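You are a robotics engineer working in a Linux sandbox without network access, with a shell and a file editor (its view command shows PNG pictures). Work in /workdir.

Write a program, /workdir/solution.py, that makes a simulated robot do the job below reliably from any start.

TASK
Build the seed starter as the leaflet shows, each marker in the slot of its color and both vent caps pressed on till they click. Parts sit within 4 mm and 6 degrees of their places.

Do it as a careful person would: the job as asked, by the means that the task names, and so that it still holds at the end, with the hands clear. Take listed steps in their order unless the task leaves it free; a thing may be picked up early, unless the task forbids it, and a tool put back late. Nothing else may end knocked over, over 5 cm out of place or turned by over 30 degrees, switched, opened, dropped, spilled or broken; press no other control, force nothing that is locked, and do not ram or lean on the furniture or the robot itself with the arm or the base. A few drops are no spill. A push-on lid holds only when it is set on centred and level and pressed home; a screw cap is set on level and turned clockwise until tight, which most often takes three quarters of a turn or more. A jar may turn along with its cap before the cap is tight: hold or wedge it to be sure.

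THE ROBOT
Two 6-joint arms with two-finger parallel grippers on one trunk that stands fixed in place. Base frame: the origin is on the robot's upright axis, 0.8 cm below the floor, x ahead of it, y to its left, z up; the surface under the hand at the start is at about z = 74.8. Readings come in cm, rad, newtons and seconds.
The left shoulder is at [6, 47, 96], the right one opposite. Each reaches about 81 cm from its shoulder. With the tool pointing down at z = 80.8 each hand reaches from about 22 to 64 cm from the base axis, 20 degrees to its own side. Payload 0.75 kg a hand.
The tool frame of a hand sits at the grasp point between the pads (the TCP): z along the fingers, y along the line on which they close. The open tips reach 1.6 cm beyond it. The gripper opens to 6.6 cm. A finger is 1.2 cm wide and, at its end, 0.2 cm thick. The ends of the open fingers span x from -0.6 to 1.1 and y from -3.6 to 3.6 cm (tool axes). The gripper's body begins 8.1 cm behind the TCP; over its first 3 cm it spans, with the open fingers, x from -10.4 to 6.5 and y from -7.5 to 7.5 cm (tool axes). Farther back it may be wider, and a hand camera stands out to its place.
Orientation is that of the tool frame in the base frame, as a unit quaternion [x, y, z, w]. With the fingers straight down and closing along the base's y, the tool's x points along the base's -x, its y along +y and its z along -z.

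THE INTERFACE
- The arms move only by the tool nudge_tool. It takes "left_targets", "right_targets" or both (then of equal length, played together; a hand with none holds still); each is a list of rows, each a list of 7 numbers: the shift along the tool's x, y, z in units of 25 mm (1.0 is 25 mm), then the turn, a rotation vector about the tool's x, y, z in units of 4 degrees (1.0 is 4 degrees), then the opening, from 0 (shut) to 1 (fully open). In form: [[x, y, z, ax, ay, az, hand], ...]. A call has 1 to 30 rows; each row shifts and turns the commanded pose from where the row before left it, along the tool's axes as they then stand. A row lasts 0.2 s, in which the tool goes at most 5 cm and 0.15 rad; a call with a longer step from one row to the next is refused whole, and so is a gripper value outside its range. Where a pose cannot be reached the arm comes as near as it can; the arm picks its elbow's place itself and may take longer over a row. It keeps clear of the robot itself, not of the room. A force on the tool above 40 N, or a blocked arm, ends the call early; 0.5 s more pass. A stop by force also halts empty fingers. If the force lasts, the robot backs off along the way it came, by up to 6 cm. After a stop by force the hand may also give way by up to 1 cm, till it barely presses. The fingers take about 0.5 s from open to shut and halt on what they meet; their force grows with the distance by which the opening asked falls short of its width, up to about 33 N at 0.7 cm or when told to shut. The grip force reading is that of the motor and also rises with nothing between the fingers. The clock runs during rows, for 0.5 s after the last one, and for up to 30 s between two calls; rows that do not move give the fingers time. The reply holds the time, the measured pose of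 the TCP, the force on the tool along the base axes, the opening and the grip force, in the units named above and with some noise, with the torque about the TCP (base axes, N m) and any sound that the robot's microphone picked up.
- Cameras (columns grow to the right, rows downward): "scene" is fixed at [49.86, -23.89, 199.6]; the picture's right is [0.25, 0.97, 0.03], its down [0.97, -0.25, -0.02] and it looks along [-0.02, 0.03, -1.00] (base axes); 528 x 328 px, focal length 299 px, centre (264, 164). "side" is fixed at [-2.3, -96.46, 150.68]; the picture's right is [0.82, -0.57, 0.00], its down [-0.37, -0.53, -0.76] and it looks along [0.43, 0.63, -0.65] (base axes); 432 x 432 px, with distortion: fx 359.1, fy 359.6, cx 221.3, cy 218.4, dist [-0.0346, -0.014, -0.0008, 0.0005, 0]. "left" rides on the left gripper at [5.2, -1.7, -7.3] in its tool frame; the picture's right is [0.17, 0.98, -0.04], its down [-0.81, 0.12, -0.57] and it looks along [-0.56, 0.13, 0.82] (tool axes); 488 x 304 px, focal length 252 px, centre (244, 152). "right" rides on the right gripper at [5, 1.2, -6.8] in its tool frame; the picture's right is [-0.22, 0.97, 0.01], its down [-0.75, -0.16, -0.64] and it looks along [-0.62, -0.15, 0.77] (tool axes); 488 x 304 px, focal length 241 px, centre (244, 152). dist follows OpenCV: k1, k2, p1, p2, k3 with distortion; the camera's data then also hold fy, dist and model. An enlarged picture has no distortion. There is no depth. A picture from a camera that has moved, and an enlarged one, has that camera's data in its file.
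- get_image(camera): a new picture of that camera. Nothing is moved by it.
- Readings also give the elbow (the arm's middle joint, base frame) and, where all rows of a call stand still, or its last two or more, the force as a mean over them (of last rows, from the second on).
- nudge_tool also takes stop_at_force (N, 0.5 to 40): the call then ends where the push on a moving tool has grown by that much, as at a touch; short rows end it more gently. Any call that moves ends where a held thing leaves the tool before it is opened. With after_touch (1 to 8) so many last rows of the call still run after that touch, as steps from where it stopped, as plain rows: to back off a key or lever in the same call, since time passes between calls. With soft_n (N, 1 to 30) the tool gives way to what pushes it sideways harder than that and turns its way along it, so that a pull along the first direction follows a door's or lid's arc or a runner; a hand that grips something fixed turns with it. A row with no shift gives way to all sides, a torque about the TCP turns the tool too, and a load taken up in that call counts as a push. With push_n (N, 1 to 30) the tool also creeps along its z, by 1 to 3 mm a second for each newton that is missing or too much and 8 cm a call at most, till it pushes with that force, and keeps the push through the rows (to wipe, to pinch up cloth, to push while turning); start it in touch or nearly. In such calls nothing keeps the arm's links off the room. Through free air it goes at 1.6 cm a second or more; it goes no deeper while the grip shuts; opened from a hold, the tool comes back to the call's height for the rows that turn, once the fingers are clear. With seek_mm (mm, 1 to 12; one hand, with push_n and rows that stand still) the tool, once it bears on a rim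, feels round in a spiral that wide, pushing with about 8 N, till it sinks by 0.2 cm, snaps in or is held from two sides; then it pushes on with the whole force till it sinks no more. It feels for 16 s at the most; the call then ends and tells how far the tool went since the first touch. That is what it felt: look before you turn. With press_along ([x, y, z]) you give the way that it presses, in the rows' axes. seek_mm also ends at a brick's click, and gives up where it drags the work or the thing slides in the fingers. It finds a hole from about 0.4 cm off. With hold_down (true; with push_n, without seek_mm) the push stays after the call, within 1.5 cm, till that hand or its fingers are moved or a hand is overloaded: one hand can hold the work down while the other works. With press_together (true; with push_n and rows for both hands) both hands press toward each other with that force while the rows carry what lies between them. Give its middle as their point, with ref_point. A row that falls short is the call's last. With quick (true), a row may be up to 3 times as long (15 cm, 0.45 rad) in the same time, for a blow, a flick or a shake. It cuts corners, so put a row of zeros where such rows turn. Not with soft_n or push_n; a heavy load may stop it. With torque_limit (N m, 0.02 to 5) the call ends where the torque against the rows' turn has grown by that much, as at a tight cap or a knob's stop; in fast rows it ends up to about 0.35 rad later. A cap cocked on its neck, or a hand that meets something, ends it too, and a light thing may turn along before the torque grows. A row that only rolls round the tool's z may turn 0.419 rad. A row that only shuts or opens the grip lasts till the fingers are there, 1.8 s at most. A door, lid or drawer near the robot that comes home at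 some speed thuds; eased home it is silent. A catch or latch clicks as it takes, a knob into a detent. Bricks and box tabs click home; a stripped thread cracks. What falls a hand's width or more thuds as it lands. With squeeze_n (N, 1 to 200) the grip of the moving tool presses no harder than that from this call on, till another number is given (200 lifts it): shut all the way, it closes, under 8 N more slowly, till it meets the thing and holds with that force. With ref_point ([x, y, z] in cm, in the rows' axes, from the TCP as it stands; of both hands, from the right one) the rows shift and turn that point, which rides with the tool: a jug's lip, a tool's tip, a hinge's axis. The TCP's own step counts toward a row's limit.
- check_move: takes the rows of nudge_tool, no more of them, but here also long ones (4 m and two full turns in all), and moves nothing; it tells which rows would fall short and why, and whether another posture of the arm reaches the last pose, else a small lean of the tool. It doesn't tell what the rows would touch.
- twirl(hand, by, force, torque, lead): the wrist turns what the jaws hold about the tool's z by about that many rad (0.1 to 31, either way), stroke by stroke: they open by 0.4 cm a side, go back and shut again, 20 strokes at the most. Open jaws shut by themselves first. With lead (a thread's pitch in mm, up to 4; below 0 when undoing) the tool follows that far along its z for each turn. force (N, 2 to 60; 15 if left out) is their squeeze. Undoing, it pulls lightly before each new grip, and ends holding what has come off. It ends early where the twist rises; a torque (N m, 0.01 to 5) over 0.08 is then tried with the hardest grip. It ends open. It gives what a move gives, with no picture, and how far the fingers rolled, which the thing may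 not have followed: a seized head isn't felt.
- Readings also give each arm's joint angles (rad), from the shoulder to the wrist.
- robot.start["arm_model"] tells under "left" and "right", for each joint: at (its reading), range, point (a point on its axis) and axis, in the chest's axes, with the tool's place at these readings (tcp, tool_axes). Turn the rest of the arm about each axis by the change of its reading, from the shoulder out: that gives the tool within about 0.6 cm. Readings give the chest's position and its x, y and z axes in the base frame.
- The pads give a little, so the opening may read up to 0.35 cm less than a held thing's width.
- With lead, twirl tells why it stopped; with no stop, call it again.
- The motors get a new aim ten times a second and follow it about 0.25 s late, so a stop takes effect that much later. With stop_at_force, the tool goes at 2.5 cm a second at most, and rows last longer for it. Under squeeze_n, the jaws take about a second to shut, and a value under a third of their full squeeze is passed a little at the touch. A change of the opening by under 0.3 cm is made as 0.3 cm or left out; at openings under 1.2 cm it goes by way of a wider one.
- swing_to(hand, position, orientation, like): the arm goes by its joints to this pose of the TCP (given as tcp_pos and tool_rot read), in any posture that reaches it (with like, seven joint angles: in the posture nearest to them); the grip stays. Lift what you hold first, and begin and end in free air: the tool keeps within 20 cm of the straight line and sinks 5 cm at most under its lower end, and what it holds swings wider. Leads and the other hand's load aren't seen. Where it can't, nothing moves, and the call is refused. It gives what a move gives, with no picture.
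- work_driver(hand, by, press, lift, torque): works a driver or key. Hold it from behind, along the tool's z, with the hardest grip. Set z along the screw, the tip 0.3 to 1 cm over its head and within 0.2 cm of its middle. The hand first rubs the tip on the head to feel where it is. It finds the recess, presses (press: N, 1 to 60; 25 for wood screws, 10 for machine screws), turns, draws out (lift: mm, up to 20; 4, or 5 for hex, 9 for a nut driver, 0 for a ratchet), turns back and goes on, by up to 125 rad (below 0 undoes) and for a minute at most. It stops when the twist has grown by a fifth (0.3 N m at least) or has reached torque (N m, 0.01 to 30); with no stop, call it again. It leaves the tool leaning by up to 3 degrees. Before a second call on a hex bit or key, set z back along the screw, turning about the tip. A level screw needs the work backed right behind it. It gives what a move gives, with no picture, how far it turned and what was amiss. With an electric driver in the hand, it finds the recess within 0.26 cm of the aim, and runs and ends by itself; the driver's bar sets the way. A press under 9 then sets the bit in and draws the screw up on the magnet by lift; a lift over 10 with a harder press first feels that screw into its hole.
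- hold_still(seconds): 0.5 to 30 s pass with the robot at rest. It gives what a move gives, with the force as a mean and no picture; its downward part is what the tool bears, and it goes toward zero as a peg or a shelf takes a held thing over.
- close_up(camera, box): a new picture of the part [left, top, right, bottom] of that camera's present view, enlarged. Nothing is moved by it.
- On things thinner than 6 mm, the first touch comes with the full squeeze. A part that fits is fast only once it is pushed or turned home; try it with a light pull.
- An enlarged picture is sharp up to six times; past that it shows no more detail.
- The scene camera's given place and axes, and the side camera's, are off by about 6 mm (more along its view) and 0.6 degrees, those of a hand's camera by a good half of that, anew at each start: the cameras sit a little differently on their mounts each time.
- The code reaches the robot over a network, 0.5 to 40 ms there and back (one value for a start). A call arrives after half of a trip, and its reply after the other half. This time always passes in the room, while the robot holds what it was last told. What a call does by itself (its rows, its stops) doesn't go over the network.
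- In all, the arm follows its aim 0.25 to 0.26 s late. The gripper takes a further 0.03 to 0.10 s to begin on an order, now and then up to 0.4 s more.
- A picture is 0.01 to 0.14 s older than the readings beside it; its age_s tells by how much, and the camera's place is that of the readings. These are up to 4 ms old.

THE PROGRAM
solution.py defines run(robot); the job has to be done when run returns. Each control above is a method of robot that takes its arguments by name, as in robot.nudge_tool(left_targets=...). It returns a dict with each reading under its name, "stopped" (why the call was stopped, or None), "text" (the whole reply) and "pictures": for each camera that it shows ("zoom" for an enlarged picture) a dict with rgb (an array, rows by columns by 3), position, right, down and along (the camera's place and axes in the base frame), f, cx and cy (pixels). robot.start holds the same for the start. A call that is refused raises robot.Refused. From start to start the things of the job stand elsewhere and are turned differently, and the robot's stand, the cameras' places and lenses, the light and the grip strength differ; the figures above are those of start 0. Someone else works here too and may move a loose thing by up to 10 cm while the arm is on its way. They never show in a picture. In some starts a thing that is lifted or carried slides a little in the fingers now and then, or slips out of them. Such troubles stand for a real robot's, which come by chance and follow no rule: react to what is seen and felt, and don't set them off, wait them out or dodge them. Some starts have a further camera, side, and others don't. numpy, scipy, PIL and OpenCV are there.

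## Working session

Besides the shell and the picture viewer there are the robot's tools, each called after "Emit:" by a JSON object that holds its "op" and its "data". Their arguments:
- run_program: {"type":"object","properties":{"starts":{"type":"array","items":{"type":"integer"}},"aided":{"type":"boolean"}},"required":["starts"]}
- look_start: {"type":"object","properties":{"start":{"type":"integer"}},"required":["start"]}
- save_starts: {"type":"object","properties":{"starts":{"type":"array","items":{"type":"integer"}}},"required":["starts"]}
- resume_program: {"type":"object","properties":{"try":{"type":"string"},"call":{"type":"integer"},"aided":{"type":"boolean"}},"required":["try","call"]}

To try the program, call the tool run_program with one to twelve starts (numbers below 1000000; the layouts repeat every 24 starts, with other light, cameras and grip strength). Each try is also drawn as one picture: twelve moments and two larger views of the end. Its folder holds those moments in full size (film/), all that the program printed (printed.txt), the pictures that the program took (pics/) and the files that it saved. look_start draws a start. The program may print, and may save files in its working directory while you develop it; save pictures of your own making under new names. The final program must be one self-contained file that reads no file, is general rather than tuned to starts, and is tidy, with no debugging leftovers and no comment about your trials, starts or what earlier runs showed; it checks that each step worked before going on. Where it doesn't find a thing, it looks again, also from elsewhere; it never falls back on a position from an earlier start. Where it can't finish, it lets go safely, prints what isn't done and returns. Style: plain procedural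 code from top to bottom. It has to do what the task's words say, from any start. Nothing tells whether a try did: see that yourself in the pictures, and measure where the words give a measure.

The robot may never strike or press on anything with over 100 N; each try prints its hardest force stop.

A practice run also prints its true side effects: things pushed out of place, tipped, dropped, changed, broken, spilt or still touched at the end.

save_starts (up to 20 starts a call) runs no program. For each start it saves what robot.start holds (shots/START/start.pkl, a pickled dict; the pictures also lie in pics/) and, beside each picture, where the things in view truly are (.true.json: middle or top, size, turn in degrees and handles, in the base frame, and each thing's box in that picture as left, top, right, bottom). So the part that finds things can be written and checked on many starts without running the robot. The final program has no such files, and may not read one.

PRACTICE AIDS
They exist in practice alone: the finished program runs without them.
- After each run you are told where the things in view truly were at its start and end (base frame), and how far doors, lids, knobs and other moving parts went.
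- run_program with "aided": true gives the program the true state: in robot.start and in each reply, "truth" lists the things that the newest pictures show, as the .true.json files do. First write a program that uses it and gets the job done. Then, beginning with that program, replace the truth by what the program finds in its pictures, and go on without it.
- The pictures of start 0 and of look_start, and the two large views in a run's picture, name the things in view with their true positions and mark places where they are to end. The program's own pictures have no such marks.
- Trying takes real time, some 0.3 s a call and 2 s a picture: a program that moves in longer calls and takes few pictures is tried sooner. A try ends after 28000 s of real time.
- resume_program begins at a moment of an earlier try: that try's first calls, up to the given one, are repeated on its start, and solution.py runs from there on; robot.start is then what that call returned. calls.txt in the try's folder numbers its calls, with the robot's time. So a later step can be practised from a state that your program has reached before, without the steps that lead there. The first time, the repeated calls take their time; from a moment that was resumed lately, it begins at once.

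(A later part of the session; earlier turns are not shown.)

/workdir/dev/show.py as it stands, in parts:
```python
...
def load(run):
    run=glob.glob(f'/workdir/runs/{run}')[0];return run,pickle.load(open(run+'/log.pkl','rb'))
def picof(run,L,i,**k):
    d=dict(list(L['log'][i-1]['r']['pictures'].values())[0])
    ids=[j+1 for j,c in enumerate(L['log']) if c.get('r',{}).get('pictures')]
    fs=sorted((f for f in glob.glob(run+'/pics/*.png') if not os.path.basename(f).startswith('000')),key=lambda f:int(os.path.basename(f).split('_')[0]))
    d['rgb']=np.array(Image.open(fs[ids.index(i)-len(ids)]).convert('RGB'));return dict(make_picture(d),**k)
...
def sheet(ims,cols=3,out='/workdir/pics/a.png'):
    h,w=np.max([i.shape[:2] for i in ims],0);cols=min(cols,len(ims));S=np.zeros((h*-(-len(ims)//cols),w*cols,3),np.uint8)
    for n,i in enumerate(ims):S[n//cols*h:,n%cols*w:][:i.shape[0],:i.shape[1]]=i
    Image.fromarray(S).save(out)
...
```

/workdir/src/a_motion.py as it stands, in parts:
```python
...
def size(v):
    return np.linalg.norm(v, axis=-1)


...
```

```bash
cd /workdir && python3 dev/show.py 030_1 155 159 030_11 65z 70 030_6 398 399;  W=150 ./t 030_2 "^302 PICK" 12 | tail -7; W=110 ./t 030_6 "^840 PICK" 12; W=110 ./t 030_11 "^2[01][0-9] PICK" 14; python3 - <<'E'
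import pickle
L=pickle.load(open('runs/030_start6/log.pkl','rb'))
print([ (i+1,L['log'][i]['r'].get('left_width'),L['log'][i]['r'].get('left_finger_force')) for i in range(815,830) if 'left_width' in L['log'][i]['r']])
L=pickle.load(open('runs/030_start2/log.pkl','rb'))
for i in (307,308,310):print(L['log'][i]['r']['right_tcp_pos'],L['log'][i]['r']['clock'],len(L['log'][i]['kw']['right_targets']))
E
```

```text
311 TEXT stop 6 (right hand): the held thing left the tool SYNC
311 place FAILED
312 TEXT heard: thud
323 SURVEY 21
323 PICK pot left [31 18] lean .38 w 4.65 to 4
325 fit#146 spot .88 86 [.1 -.24 -.09] [.1 .4 0]
327 fit#147 spot .96 114 [-.03 .01 0] [0 .1 0]
840 PICK pot left [38 23] lean .13 w 5.24 to 0
841 TEXT heard: thud
842 fit#400 spot .98 115 [-.06 -.04 -.15] [.1 .4 0]
844 fit#401 spot .99 147 [-.03 .02 .01] [0 .2 0]
846 picked width 5.09
848 fit#402 load .97 144 [-.01 .02 .01] [.1 -.2 0]
851 fit#404 load .93 220 [-.04 .03 .01] [.2 .3 0]
851 fit#406 spot_host .42 110 [-.24 .17 -.2] [-.1 .1 -.7]
851 fit#407 hand .15 16 [-.06 .08 0] [0 0 0]
857 pecks 3 bite [.06 -.15 -.5] [-5 10 0]
858 down [.27 -.01 -.25] [2 -1 2]
860 fit#408 load .87 368 [-.06 0 .05] [0 .3 0]
208 PICK leg right [46 -30] lean .13 w 1.33 to 1
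210 fit#96 spot .95 20 [0 .04 .02] [0 0 0]
212 fit#97 spot 1.00 30 [-.01 -.01 0] [-.1 0 0]
214 picked width 1.18
216 fit#98 load .96 26 [.1 .03 .03] [-.2 -.7 0]
219 fit#101 SLID .40 53 [-1.86 -1.17 .19] [-14.2 21.3 0]
219 fit#102 spot_host .85 200 [.08 -.04 -.05] [-.1 .1 .4]
219 fit#103 hand .85 34 [.1 .01 -.01] [0 0 0]
222 fit#105 SLID 1.00 67 [1.7 1.07 .83] [14.4 -22 -1.5]
222 fit#106 spot_host .83 135 [-.01 -.04 -.02] [0 0 0]
222 fit#107 hand .52 57 [.13 .03 -.02] [0 0 0]
225 fit#108 load .28 19 [0 0 0] [0 0 0]
226 fit#110 recheck .84 207 [-.09 -.02 -.01] [0 0 0]
226 place FAILED
[(816, 5.09, 14.3), (817, 5.09, 14.4), (819, 5.09, 14.9), (822, 5.09, 14.8), (823, 5.09, 14.6), (824, 5.09, 14.7), (825, 5.09, 15.0), (826, 5.09, 15.0), (827, 4.32, 12.5), (828, 4.32, 12.2), (829, 4.3, 12.4), (830, 4.3, 12.1)]
[31.61, 7.04, 81.27] 431.7 4
[31.59, 6.92, 83.82] 433.5 6
[31.59, 6.79, 90.38] 436.0 19
```

View /workdir/pics/a.png

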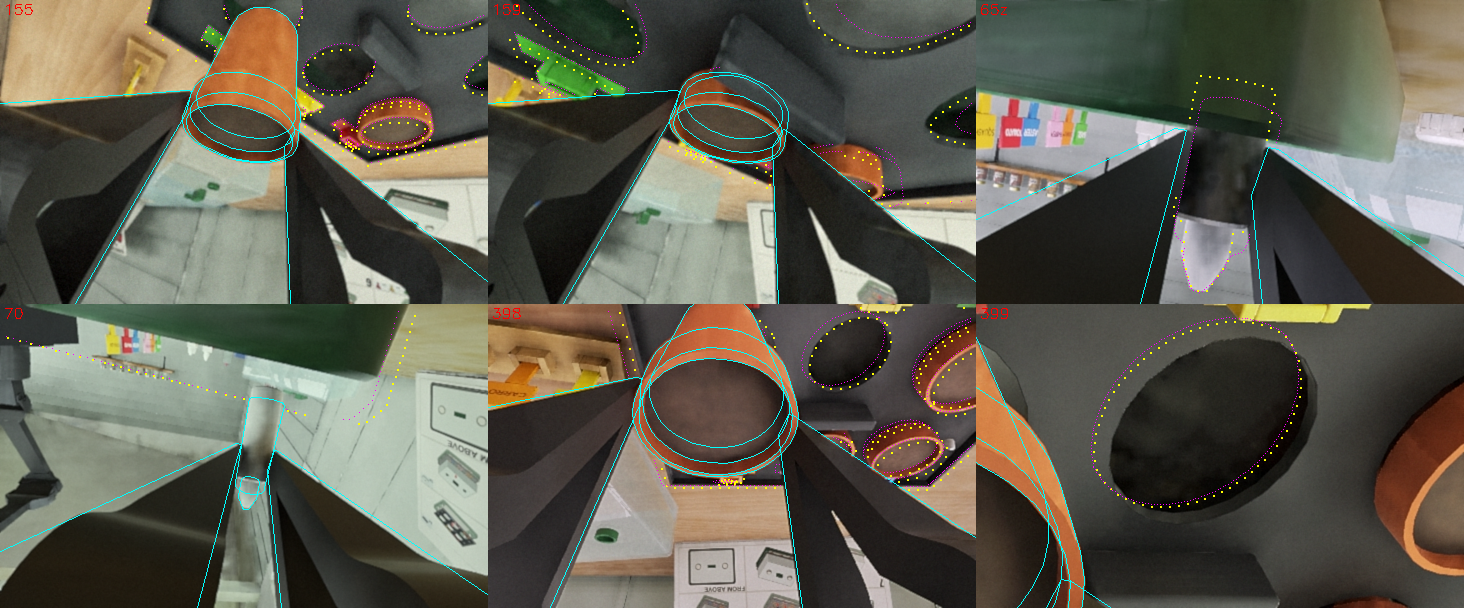

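```bash
cd /workdir && W=110 ./t 030_2 "^302 PICK" 5; cd dev; python3 - <<'E'
from show import *
run,L=load('030_start2')
for i in (307,308,310,311):r=L['log'][i]['r'];print(r['right_width'],r['right_finger_force'],r['right_tcp_pos'],r['clock'],[ (t['centre'],t['tilt']) for t in r.get('truth',[]) if 'sown' in t['name']][:1])
print(np.cumsum([size(np.array(x[:3]))*2.5 for x in L['log'][310]['kw']['right_targets']])[:8].round(1))
for i in range(312,324):
    r=L['log'][i]['r'];t=[(t['centre'],t['tilt']) for t in r.get('truth',[]) if 'sown' in t['name'] and t['tilt']>10]
    if t:print(r.get('clock'),t)
ims=[picof(run,L,310)['rgb'].astype(np.uint8)]
run,L=load('030_start6');print([os.path.basename(f) for f in sorted(glob.glob(run+'/film/*'))][-5:],L['log'][826]['r']['clock'],L['log'][826]['r']['text'][:300])
ims+=[np.array(Image.open(f).convert('RGB')) for f in sorted(glob.glob(run+'/film/*'))[-1:]]
run,L=load('030_start2');ims+=[np.array(Image.open(f).convert('RGB')) for f in sorted(glob.glob(run+'/film/*'))[-1:]]
sheet(ims)
E
grep -l "left the tool" ../runs/*/trace.txt | while read f; do echo $f; grep -B4 "left the tool" $f | cut -c1-100; done | head -24
```

```text
302 PICK pot right [31 7] lean .13 w 4.65 to 1
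304 fit#142 spot .72 63 [.02 -.07 -.09] [-.2 .3 0]
306 fit#143 spot .80 82 [.02 .01 -.06] [-.1 .1 0]
308 picked width 4.51
310 fit#144 load .90 94 [-.04 -.01 0] [.2 .2 0]
4.51 12.4 [31.61, 7.04, 81.27] 431.7 [([45.6, -14.9, 77.9], 0)]
4.51 12.0 [31.59, 6.92, 83.82] 433.5 [([45.6, -14.9, 77.9], 0)]
1.45 0.2 [31.59, 6.79, 90.38] 436.0 [([45.6, -14.9, 77.9], 0)]
0.0 14.8 [5.88, -22.48, 101.41] 439.8 [([45.6, -14.9, 77.9], 0)]
[ 0.7  2.   4.   5.3  6.   7.2  9.3 12.2]
None [([76.1, 22.4, 2.7], 82)]
None [([76.6, 23.4, 2.7], 82)]
None [([77.2, 24.8, 2.7], 82)]
None [([77.5, 25.8, 2.7], 82)]
None [([77.7, 26.9, 2.7], 82)]
None [([77.9, 27.9, 2.7], 82)]
None [([78.0, 29.0, 2.7], 82)]
None [([78.0, 30.1, 2.7], 82)]
None [([78.0, 30.8, 2.7], 82)]
None [([77.9, 31.8, 2.7], 82)]
None [([77.8, 32.9, 2.7], 82)]
450.6 [([47.9, 32.0, 2.7], 82)]
['07_594s.png', '08_770s.png', '09_951s.png', '10_1110s.png', '11_1280s.png'] 1129.7 clock: 1129.7
left_tcp_pos: [34.8, 1.42, 81.93]
left_tool_rot: [0.178, 0.981, -0.032, 0.074]
left_force: [0.8, -2.0, 4.7]
left_ft_torque: [0.05, 0.07, -0.07]
left_width: 4.32
left_finger_force: 12.5
left_joint angles: [1.033, 0.71, 0.0, 1.316, -0.084, 0.972, 0.714]
left_elbow: [18.28, 26.29, 114.79]
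../runs/026_start6/trace.txt
70     fit#36 spot 0.97 118 [-0.07 -0.02 -0.08] [0.2 0.1 -0.]
72     fit#37 spot 1.00 148 [-0.02 0.04 -0.01] [0.2 0. -0.]
74  picked width 5.11
76     fit#38 inspect_load 0.99 149 [0.05 -0.14 0.03] [-0.5 0.2 0.]
77   TEXT stop 8 (left hand): the held thing left the tool; the commanded pose is now the measured o
../runs/027_start6/trace.txt
575 PICK pot left [28. 19.] lean 0.75 w 5.24 to 0
577     fit#263 spot 0.91 89 [0.06 -0.08 -0.16] [-0.5 -0.7 0.1]
579     fit#264 spot 0.93 112 [0.09 -0.02 -0.] [-0.1 -0.7 0.]
581  picked width 5.13
582   TEXT stop 6 (left hand): the held thing left the tool; the commanded pose is now the measured 
--
601     fit#267 inspect_load 0.92 110 [0.02 0.01 0.] [0.4 0.1 0.]
604     fit#269 inspect_load 0.93 262 [-0.03 -0. -0.] [0.1 0.2 0.]
604     fit#271 seat_from_hand 0.70 32 [0.11 0.03 -0.03] [-0.1 -0.3 1.1]
604     fit#272 seat_from_hand 0.00 0 [0. -0. 0.] [0. -0. -0.]
606   TEXT stop 7 (left hand): the held thing left the tool; the commanded pose is now the measured 
../runs/030_start2/trace.txt
304     fit#142 spot 0.72 63 [0.02 -0.07 -0.09] [-0.2 0.3 -0.]
306     fit#143 spot 0.80 82 [0.02 0.01 -0.06] [-0.1 0.1 -0.]
308  picked width 4.51
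310     fit#144 load 0.90 94 [-0.04 -0.01 0.] [0.2 0.2 -0.]
311   TEXT stop 6 (right hand): the held thing left the tool; the commanded pose is now the measured
```

View /workdir/pics/a.png

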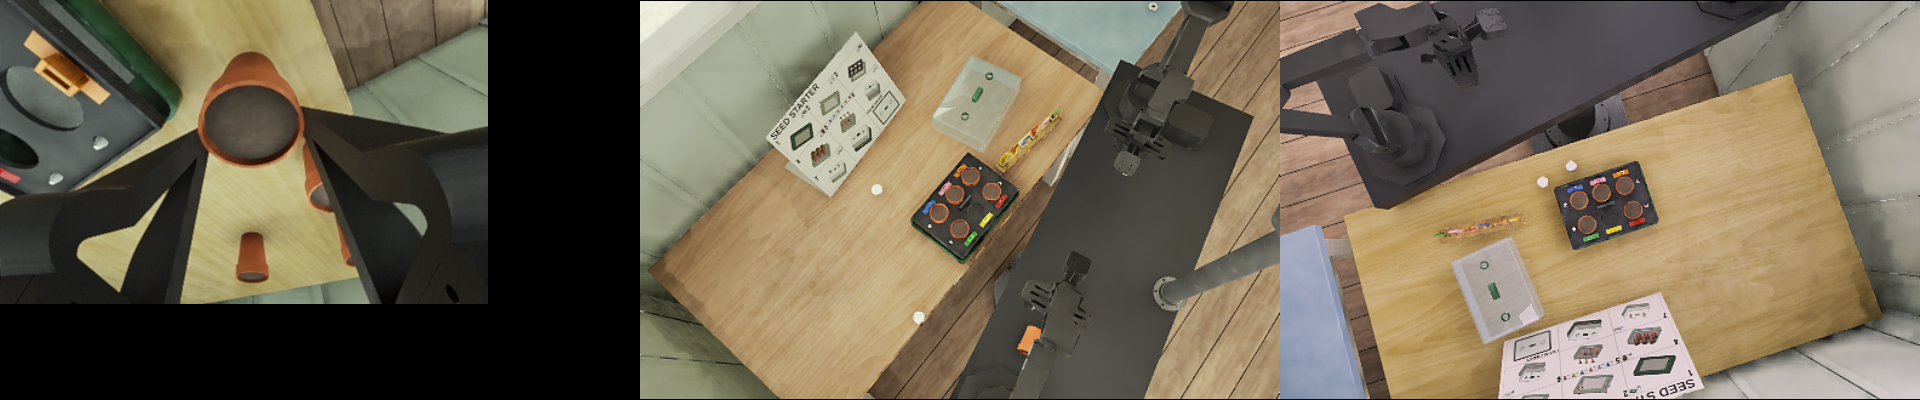

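```bash
cd /workdir && wc -l src/*.py && cat src/a_motion.py src/b_shapes.py
```

```text
  275 src/a_motion.py
  148 src/b_shapes.py
  194 src/c_vision.py
  171 src/d_survey.py
  279 src/e_plan.py
   53 src/f_travel.py
  165 src/g_look.py
  114 src/h_calib.py
  416 src/i_job.py
    7 src/y_run.py
   91 src/z_log.py
 1913 total
"""Builds the seed starter: legs, deck, pots, markers, dome and vent caps go onto the reservoir in that order.

Lengths are in cm, angles in rad; a pose is a 4 x 4 matrix in the base frame unless said otherwise.
"""
import itertools
import re

import cv2
import numpy as np
from scipy.optimize import least_squares, linear_sum_assignment
from scipy.spatial.transform import Rotation

# ---------------------------------------------------------------- poses

UP = np.array([0.0, 0.0, 1.0])


def unit(v):
    v = np.asarray(v, float)
    return v / (np.linalg.norm(v, axis=-1, keepdims=True) + 1e-12)


def size(v):
    return np.linalg.norm(v, axis=-1)


def wrap(angle, period=2 * np.pi):
    return (angle + period / 2) % period - period / 2


def pose(shift=(0, 0, 0), turn=(0, 0, 0)):
    T = np.eye(4)
    T[:3, :3] = cv2.Rodrigues(np.array(turn, float))[0]
    T[:3, 3] = shift
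    return T


def swivel(angle, axis=2):
    """Poses turned about one axis, as many as there are angles."""
    T = np.tile(np.eye(4), np.shape(angle) + (1, 1))
    i, j = (axis + 1) % 3, (axis + 2) % 3
    T[..., i, i] = T[..., j, j] = np.cos(angle)
    T[..., j, i], T[..., i, j] = np.sin(angle), -np.sin(angle)
    return T


def flat(x, y, z, yaw=0.0):
    x, y, z, yaw = np.broadcast_arrays(x, y, z, yaw)
    T = swivel(yaw)
    T[..., :3, 3] = np.stack([x, y, z], -1)
    return T


def inv(T):
    return np.linalg.inv(T)


def carry(T, points):
    return np.asarray(points, float) @ T[:3, :3].T + T[:3, 3]


def carry_all(poses, points):
    return points @ np.swapaxes(poses[..., :3, :3], -1, -2) + poses[..., None, :3, 3]


def turn_of(T):
    return Rotation.from_matrix(T[..., :3, :3]).as_rotvec()


def twist(T):
    return np.concatenate([T[..., :3, 3], turn_of(T)], -1)


def yaw_of(T):
    return np.arctan2(T[1, 0] - T[0, 1], T[0, 0] + T[1, 1])


def tilt_of(T):
    return np.arccos(np.clip(T[..., 2, 2], -1, 1))


def apart(a, b):
    """How far two poses differ, in cm at the edge of a large part."""
    return size(twist(inv(a) @ b) * [1, 1, 1, 12, 12, 12])


def raised(T, height):
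    return flat(0, 0, height) @ T


def hand_pose(point, yaw, lean=0.0):
    """Tool pose with level jaws; the fingers point down and, by lean, toward the heading yaw."""
    return flat(*point, yaw) @ swivel(np.pi - lean, 1)


# ---------------------------------------------------------------- arms

# Angles of an arm: heading, slope of the upper arm, bend of the elbow, roll, pitch and spin of the hand.
LOWEST = np.array([-2.6, -1.2, 0.3, -2.3, 0.22, -2.85])
HIGHEST = np.array([2.6, 1.38, 2.7, 2.3, 2.1, 2.85])
# How far an arm may be from its readings: joint offsets, sag, shift of the shoulder, shift and turn of the tool.
ARM_DOUBT = np.array([0.03] * 5 + [0.1] + [0.02] * 4 + [0.3] * 3 + [0.15] * 3 + [0.01] * 3)
FULL_OPENING = 6.6


def make_arm(robot, side):
    model = robot.start["arm_model"][side]
    shoulder, elbow, wrist = np.array(model["point"])[[1, 3, 5]]
    arm = {"robot": robot, "side": side, "shoulder": shoulder + robot.start["chest position"],
           "links": size([elbow - shoulder, wrist - elbow, model["tcp"] - wrist]),
           "errors": np.zeros(len(ARM_DOUBT)), "play": np.array([5, 14, 8, 2, 2, 5]) / 1000,
           "opening": FULL_OPENING, "load": None, "hold": None, "gauge": 0.0, "parked": False, "direction": 0, "sounds": []}
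    take_readings(arm, robot.start)
    arm["aim"] = arm["q"]
    return arm


def forward(arm, q):
    upper, fore, hand = (pose(length * UP) for length in arm["links"])
    q = np.moveaxis(q, -1, 0)
    return (pose(arm["shoulder"]) @ swivel(q[0]) @ swivel(q[1], 1) @ upper @ swivel(q[2], 1) @ fore
            @ swivel(q[3]) @ swivel(q[4], 1) @ hand @ swivel(q[5]))


def inverse(arm, T, least_bend=0.0):
    """Angles for tool poses, elbow up. Out of reach, the arm points toward the pose with the least bend."""
    upper, fore, hand = arm["links"]
    x, y, z = np.moveaxis(T[..., :3, 3] - hand * T[..., :3, 2] - arm["shoulder"], -1, 0)
    heading = np.arctan2(y, x)
    bend = np.arccos(np.clip((x * x + y * y + z * z - upper ** 2 - fore ** 2) / (2 * upper * fore), -1, np.cos(least_bend)))
    slope = np.arctan2(np.hypot(x, y), z) - np.arctan2(fore * np.sin(bend), upper + fore * np.cos(bend))
    M = swivel(-slope - bend, 1) @ swivel(-heading) @ T
    return np.stack([heading, slope, bend, np.arctan2(M[..., 1, 2], M[..., 0, 2]), tilt_of(M),
                     np.arctan2(M[..., 2, 1], -M[..., 2, 0])], -1)


def burden(q):
    """The pull of gravity on each joint, 1 at its worst."""
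    _, slope, bend, roll, pitch, _ = np.moveaxis(q, -1, 0)
    out, rise = np.sin(slope + bend), np.cos(slope + bend)
    return np.stack([0 * out, 0.6 * np.sin(slope) + 0.4 * out, out, -out * np.sin(roll) * np.sin(pitch),
                     out * np.cos(roll) * np.cos(pitch) + rise * np.sin(pitch), 0 * out], -1)


def joint_errors(q, errors):
    return errors[:6] + burden(q) * np.r_[0, errors[6:10], 0]


def tool_at(arm, q=None, errors=None):
    """Where the tool truly is when the motors read q."""
    q, errors = arm["q"] if q is None else q, arm["errors"] if errors is None else errors
    return pose(errors[10:13]) @ forward(arm, q + joint_errors(q, errors)) @ pose(errors[13:16], errors[16:19])


def angles_for(arm, T, least_bend=0.0):
    errors = arm["errors"]
    q = inverse(arm, pose(-errors[10:13]) @ T @ inv(pose(errors[13:16], errors[16:19])), least_bend)
    return q - joint_errors(q - joint_errors(q, errors), errors)


def lead(arm, q, direction):
    """How far the motors' aim has to run ahead of joints that are to move in the given directions."""
    load = burden(q)
    return load * [0, -0.026, -0.006, 0, 0, 0] + direction * arm["play"] * np.where(np.arange(6) == 1, load / 0.85, 1)


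def take_readings(arm, reply):
    side = arm["side"]
    arm["q"] = inverse(arm, pose(reply[side + "_tcp_pos"], Rotation.from_quat(reply[side + "_tool_rot"]).as_rotvec()))
    arm["width"] = reply[side + "_width"]
    arm["force"] = np.array(reply.get(side + "_mean force", reply[side + "_force"]))


def send(arm, aims, **options):
    """Lead the motors' aim through these angles, one row each. Tells whether all rows ran."""
    rows, last = [], forward(arm, arm["aim"])
    for T in forward(arm, np.array(aims)):
        step = twist(inv(last) @ T)
        for left in range(int(max(size(step[:3]) / 4.9, size(step[3:]) / 0.145)) + 1, 0, -1):
            step = twist(inv(last) @ T) / left
            rows.append([*(step[:3] / 2.5).tolist(), *(np.degrees(step[3:]) / 4).tolist(), float(arm["opening"] / FULL_OPENING)])
            last = last @ pose(step[:3], step[3:])
    arm["parked"] = False
    for first in range(0, len(rows), 30):
        reply = arm["robot"].nudge_tool(**{arm["side"] + "_targets": rows[first:first + 30]}, **options)
        take_readings(arm, reply)
        arm["sounds"] += re.findall(r"\b(?:snap|click|pop)\b", "".join(re.findall("heard.*", reply["text"])))
        if reply["stopped"] or "out of reach" in reply["text"] or "push_n" in options:
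            arm["aim"], arm["direction"] = arm["q"] + lead(arm, arm["q"], 0), 0
            return False
    arm["aim"] = aims[-1]
    return True


def follow(arm, path, touching=False, start=None):
    """Take the joints through a path of angles, allowing for their friction. A miss in free air corrects later aims."""
    at, aims = arm["q"] if start is None else start, []
    for q in path:
        moving = abs(q - at) > 0.0015
        arm["direction"], at = np.where(moving, np.sign(q - at), arm["direction"]), np.where(moving, q, at)
        aims.append(q + lead(arm, q, arm["direction"]))
    done = send(arm, aims + aims[-1:])
    if done and not touching:
        miss = arm["q"] - path[-1]
        arm["aim"] = arm["aim"] + 0.6 * miss / max(1, abs(miss).max() / 0.025)
    return done


def line(start, goal, count=12):
    shares = np.linspace(0, 1, count)[:, None]
    poses = np.tile(start, (count, 1, 1))
    poses[:, :3, :3] = start[:3, :3] @ Rotation.from_rotvec(shares * turn_of(inv(start) @ goal)).as_matrix()
    poses[:, :3, 3] += shares * (goal[:3, 3] - start[:3, 3])
    return poses


def paced(arm, poses, stride):
    """Angles, row by row, that pass through the poses at up to stride cm a row with a gentle start and end."""
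    angles = np.clip(angles_for(arm, poses, LOWEST[2]), LOWEST - 0.1, HIGHEST + 0.03)
    steps = twist(inv(poses[:-1]) @ poses[1:])
    run = np.r_[0, np.cumsum(np.maximum(size(steps[:, :3]), 30 * np.maximum(size(steps[:, 3:]), 0.6 * abs(np.diff(angles, axis=0)).max(1))))]
    speeds = [1.0]
    while sum(speeds) * stride / 3 < run[-1]:
        count = len(speeds) + 1
        speeds = [min(k + 1, count - k, 3) for k in range(count)]
    at = np.cumsum(speeds) / sum(speeds) * run[-1]
    return list(np.column_stack([np.interp(at, run, column) for column in angles.T]))


def glide(arm, *goals, stride=1.5, touching=False):
    """Move the tool in straight lines from goal to goal."""
    stops = [tool_at(arm), *goals]
    return follow(arm, [q for a, b in zip(stops, stops[1:]) for q in paced(arm, line(a, b), stride)], touching)


def settle(arm, goal, tolerance=0.2):
    for _ in range(3):
        miss = twist(inv(goal) @ tool_at(arm))
        if size(miss[:3]) < tolerance and size(miss[3:]) < tolerance / 8:
            break
        glide(arm, goal)


def shift(arm, *steps, stride=0.4):
    """Move on by these steps without turning, which is the finest motion that the arm has."""
    tool, aims = tool_at(arm), []
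    start = pose(-forward(arm, angles_for(arm, tool))[:3, 3]) @ forward(arm, arm["aim"])
    for step in steps:
        count = int(size(step) / stride) + 1
        for _ in range(count):
            tool = pose(step / count) @ tool
            aims.append(inverse(arm, pose(forward(arm, angles_for(arm, tool))[:3, 3]) @ start))
        aims.append(aims[-1])
    return send(arm, aims)


def jaw_width(arm):
    return arm["gauge"] if arm["load"] else arm["width"]


def set_grip(arm, opening, squeeze=200):
    arm["opening"] = min(opening, FULL_OPENING)
    send(arm, [arm["aim"]] * 4, squeeze_n=squeeze)


def measure_play(arm):
    """Rock all joints to and fro to learn how much motion their friction swallows."""
    middle, lags = arm["aim"], []
    for direction in (1, -1, 1):
        send(arm, [middle + direction * 0.01 * k for k in (1, 2, 3, 4, 4)])
        lags.append(arm["aim"] - arm["q"])
    expected = lead(arm, middle, 1) - lead(arm, middle, -1)
    arm["play"][:3] *= np.clip(((lags[0] + lags[2]) / 2 - lags[1]) / expected, 0.5, 1.8)[:3]


# ---------------------------------------------------------------- the parts, as convex pieces

# A tone is a colour to compare with, and how much lightness counts in that. For the tone "any", every edge counts.
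TONES = {
    "pale": ((190, 215, 255), 0.0), "white": ((255, 255, 255), 1.0), "dark": ((0, 0, 0), 1.0),
    "bright": ((900, 850, 600), 1.0), "green": ((0, 110, 45), 0.0), "clay": ((200, 55, 25), 0.2),
    "red": ((200, 0, 5), 0.0), "yellow": ((225, 210, 0), 0.0), "lime": ((30, 190, 15), 0.0),
    "orange": ((250, 110, 0), 0.0), "pink": ((255, 130, 220), 0.0), "blue": ((20, 90, 240), 0.0),
}
COLOURS = ("red", "yellow", "lime", "orange", "pink", "blue")
SOCKETS = [(x, y) for x in (-10.78, 10.78) for y in (-3.6, 3.6)]
HOLES = [(x, y) for y in (3.6, -3.6) for x in (-6.8, 0.0, 6.8)]
SLOTS = [(x, y) for y in (7.18, -7.18) for x in (-6.8, 0.0, 6.8)]
RINGS = [(-7.5, 0.0), (7.5, 0.0)]
RACK_PITCH, RACK_FLOOR = 4.2, 0.8


def piece(corners, tone, rank=1, facing=None, through=0):
    """A piece hides edges of no higher rank (rank 0 hides none); with facing, only seen from that side.

    With through, the piece is one mouth of a hole and shows only inside the piece that many places on.
    """
    return {"corners": np.asarray(corners, float), "tone": tone, "rank": rank, "facing": facing, "through": through}


def moved(shape, T, scale=1.0):
    return [dict(part, corners=carry(T, part["corners"] * scale),
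                 facing=None if part["facing"] is None else T[:3, :3] @ part["facing"]) for part in shape]


def shiny(shape):
    """Seen from near by, pale parts mirror their surroundings, so that only their outline tells."""
    return [dict(part, tone="any") if part["tone"] == "pale" else part for part in shape if part["tone"] != "white"]


def above(shape, level):
    return [dict(part, corners=np.maximum(part["corners"], [-np.inf, -np.inf, level])) for part in shape]


def lathe(*profile):
    angles = np.linspace(0, 2 * np.pi, 36, endpoint=False)
    return np.array([(r * np.cos(a), r * np.sin(a), z) for r, z in profile for a in angles])


def block(half_x, half_y, heights, x=0.0, y=0.0, rounding=0.0):
    corners = []
    for sx, sy, z in itertools.product((1, -1), (1, -1), heights):
        for a in np.linspace(0, np.pi / 2, 4 if rounding else 1):
            corners.append((x + sx * (half_x - rounding + rounding * np.cos(a)), y + sy * (half_y - rounding + rounding * np.sin(a)), z))
        corners += [(x + sx * u, y + sy * half_y, z) for u in np.arange(1.2, half_x - 1.5, 2.4)]
        corners += [(x + sx * half_x, y + sy * v, z) for v in np.arange(1.2, half_y - 1.5, 2.4)]
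    return np.array(corners)


def finger_shape(width, length=5.6):
    tip = np.array([(x, width / 2 + y, 1.6) for x in (-0.2, 0.82) for y in (0.045, 0.22)])
    taper = np.array([(x, y, -1) for x in (-0.4, 0.17) for y in (0.119, 0.53)])
    return [piece(np.vstack([tip, tip + length * taper]) * [1, side, 1], "dark") for side in (1, -1)]


def socket_shape():
    return [piece(lathe((1.15, 1.74)), "bright"), piece(lathe((0.76, 1.65)), "dark", 2)]


def hole_shape():
    return [piece(lathe((2.37, 0.0)), "bright", 0, through=1), piece(lathe((2.37, 0.5)), "bright", 0, through=-1)]


def slot_shape(colour):
    return [piece(block(2.21, 0.61, [0.5]), colour), piece(block(0.96, 0.5, [0.5, 1.68], rounding=0.08), colour),
            piece(block(0.655, 0.2, [1.68]), "dark", 2)]


def ring_shape():
    return [piece(lathe((1.1, 7.25), (1.1, 8.05)), "green"),
            piece(lathe((0.84, 7.25)), "pale", 2, through=1), piece(lathe((0.84, 8.05)), "pale", 2, through=-1)]


def spread(shapes, places):
    return [part for shape, (x, y) in zip(shapes, places) for part in moved(shape, flat(x, y, 0))]


def reservoir_shape():
    outline = np.vstack([block(12.7, 9.2, [0], rounding=1.0), block(13.02, 9.53, [2.45], rounding=1.3), block(12.85, 9.36, [2.8], rounding=1.15)])
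    walls = [piece(block(0.1, 9.0, [1.0, 2.85], x=side * 12.4), None, 3, (side, 0, 0)) for side in (1, -1)]
    walls += [piece(block(12.5, 0.1, [1.0, 2.85], y=side * 8.9), None, 3, (0, side, 0)) for side in (1, -1)]
    return [piece(outline, "green", 0), piece(block(9.2, 7.0, [0.32]), "white", 0)] + walls + spread([socket_shape()] * 4, SOCKETS)


def deck_shape():
    return ([piece(block(12.5, 9.0, [0, 1.1]), "dark", 0), piece(block(2.5, 0.4, [0.5, 2.6]), None, 3)]
            + spread([hole_shape()] * 6, HOLES) + spread(map(slot_shape, COLOURS), SLOTS))


def dome_shape():
    handle = np.vstack([block(2.17, 0.75, [7.35, 9.3], rounding=0.3), block(1.97, 0.55, [7.25, 9.5], rounding=0.15)])
    return [piece(handle, "green"), piece(block(12.0, 8.5, [0, 7.05], rounding=0.6), "pale", 0)] + spread([ring_shape()] * 2, RINGS)


def leg_shape():
    return [piece(lathe((0.65, 0), (0.7, 0.05), (0.7, 3.95), (0.65, 4.0)), "pale"), piece(lathe((0.42, 3.7), (0.42, 4.6), (0.15, 5.2)), "pale")]


def pot_shape():
    return [piece(lathe((1.84, 0), (2.28, 4.85)), "clay"), piece(lathe((2.5, 4.85), (2.5, 6.2)), "clay"),
            piece(lathe((2.33, 5.65)), "dark", 2, through=1), piece(lathe((2.33, 6.2)), "dark", 2, through=-1)]


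def marker_shape(colour):
    return [piece(block(0.6, 0.15, [0, 3.6]), colour), piece(block(1.5, 0.15, [3.4, 5.6]), colour)]


def cap_shape():
    return [piece(lathe((1.55, 0), (1.55, 1.17), (1.35, 1.37)), "pale"), piece(lathe((1.48, 1.3)), "white", 2)]


def shape_of(world, thing):
    makers = {"reservoir": reservoir_shape, "deck": deck_shape, "dome": dome_shape, "leg": leg_shape, "pot": pot_shape, "cap": cap_shape}
    shape = marker_shape(thing["colour"]) if thing["kind"] == "marker" else makers[thing["kind"]]()
    return moved(shape, np.eye(4), world["scale"])


# The room that each part takes up, as convex lumps.
LUMPS = {
    "reservoir": [block(12.7, 9.2, [0, 0.3])] + [block(0.3, 9.4, [0, 2.8], x=x) for x in (-12.7, 12.7)]
    + [block(12.9, 0.3, [0, 2.8], y=y) for y in (-9.2, 9.2)] + [lathe((1.15, 0), (1.15, 1.74)) + (x, y, 0) for x, y in SOCKETS],
    "deck": [block(12.5, 9.0, [0, 0.5]), block(2.5, 0.4, [0, 2.6])] + [block(0.96, 0.5, [0, 1.68], x, y) for x, y in SLOTS],
    "dome": [block(12.0, 8.5, [0, 7.25]), block(2.2, 0.75, [7.25, 9.5])],
    "rack": [block(12.8, 2.2, [0, 0.8]), block(11.8, 0.8, [0, 2.3])],
    "leg": [lathe((0.7, 0), (0.7, 4.0), (0.2, 5.2))[::6]],
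    "pot": [lathe((1.85, 0), (2.5, 4.8), (2.5, 6.2))[::3]],
    "marker": [np.vstack([block(0.6, 0.15, [0]), block(1.5, 0.15, [3.4, 5.6])])],
    "cap": [lathe((1.55, 0), (1.55, 1.37))[::4]],
}
# The ways in which a small part can rest on a level top, about its middle: standing first.
RESTS = {
    "leg": [np.eye(4), pose((-2.4, 0, 0.7), (0, np.pi / 2, 0))],
    "pot": [np.eye(4), pose((-3.3, 0, 1.83), (0, np.pi / 2 - 0.135, 0))],
    "cap": [np.eye(4)],
    "marker": [pose((0, 3.4, 0.15), (np.pi / 2, 0, 0))],
}


def sized(world, T):
    """A pose within a part, for the size that the parts have."""
    return flat(*T[:3, 3] * (world["scale"] - 1)) @ T
```

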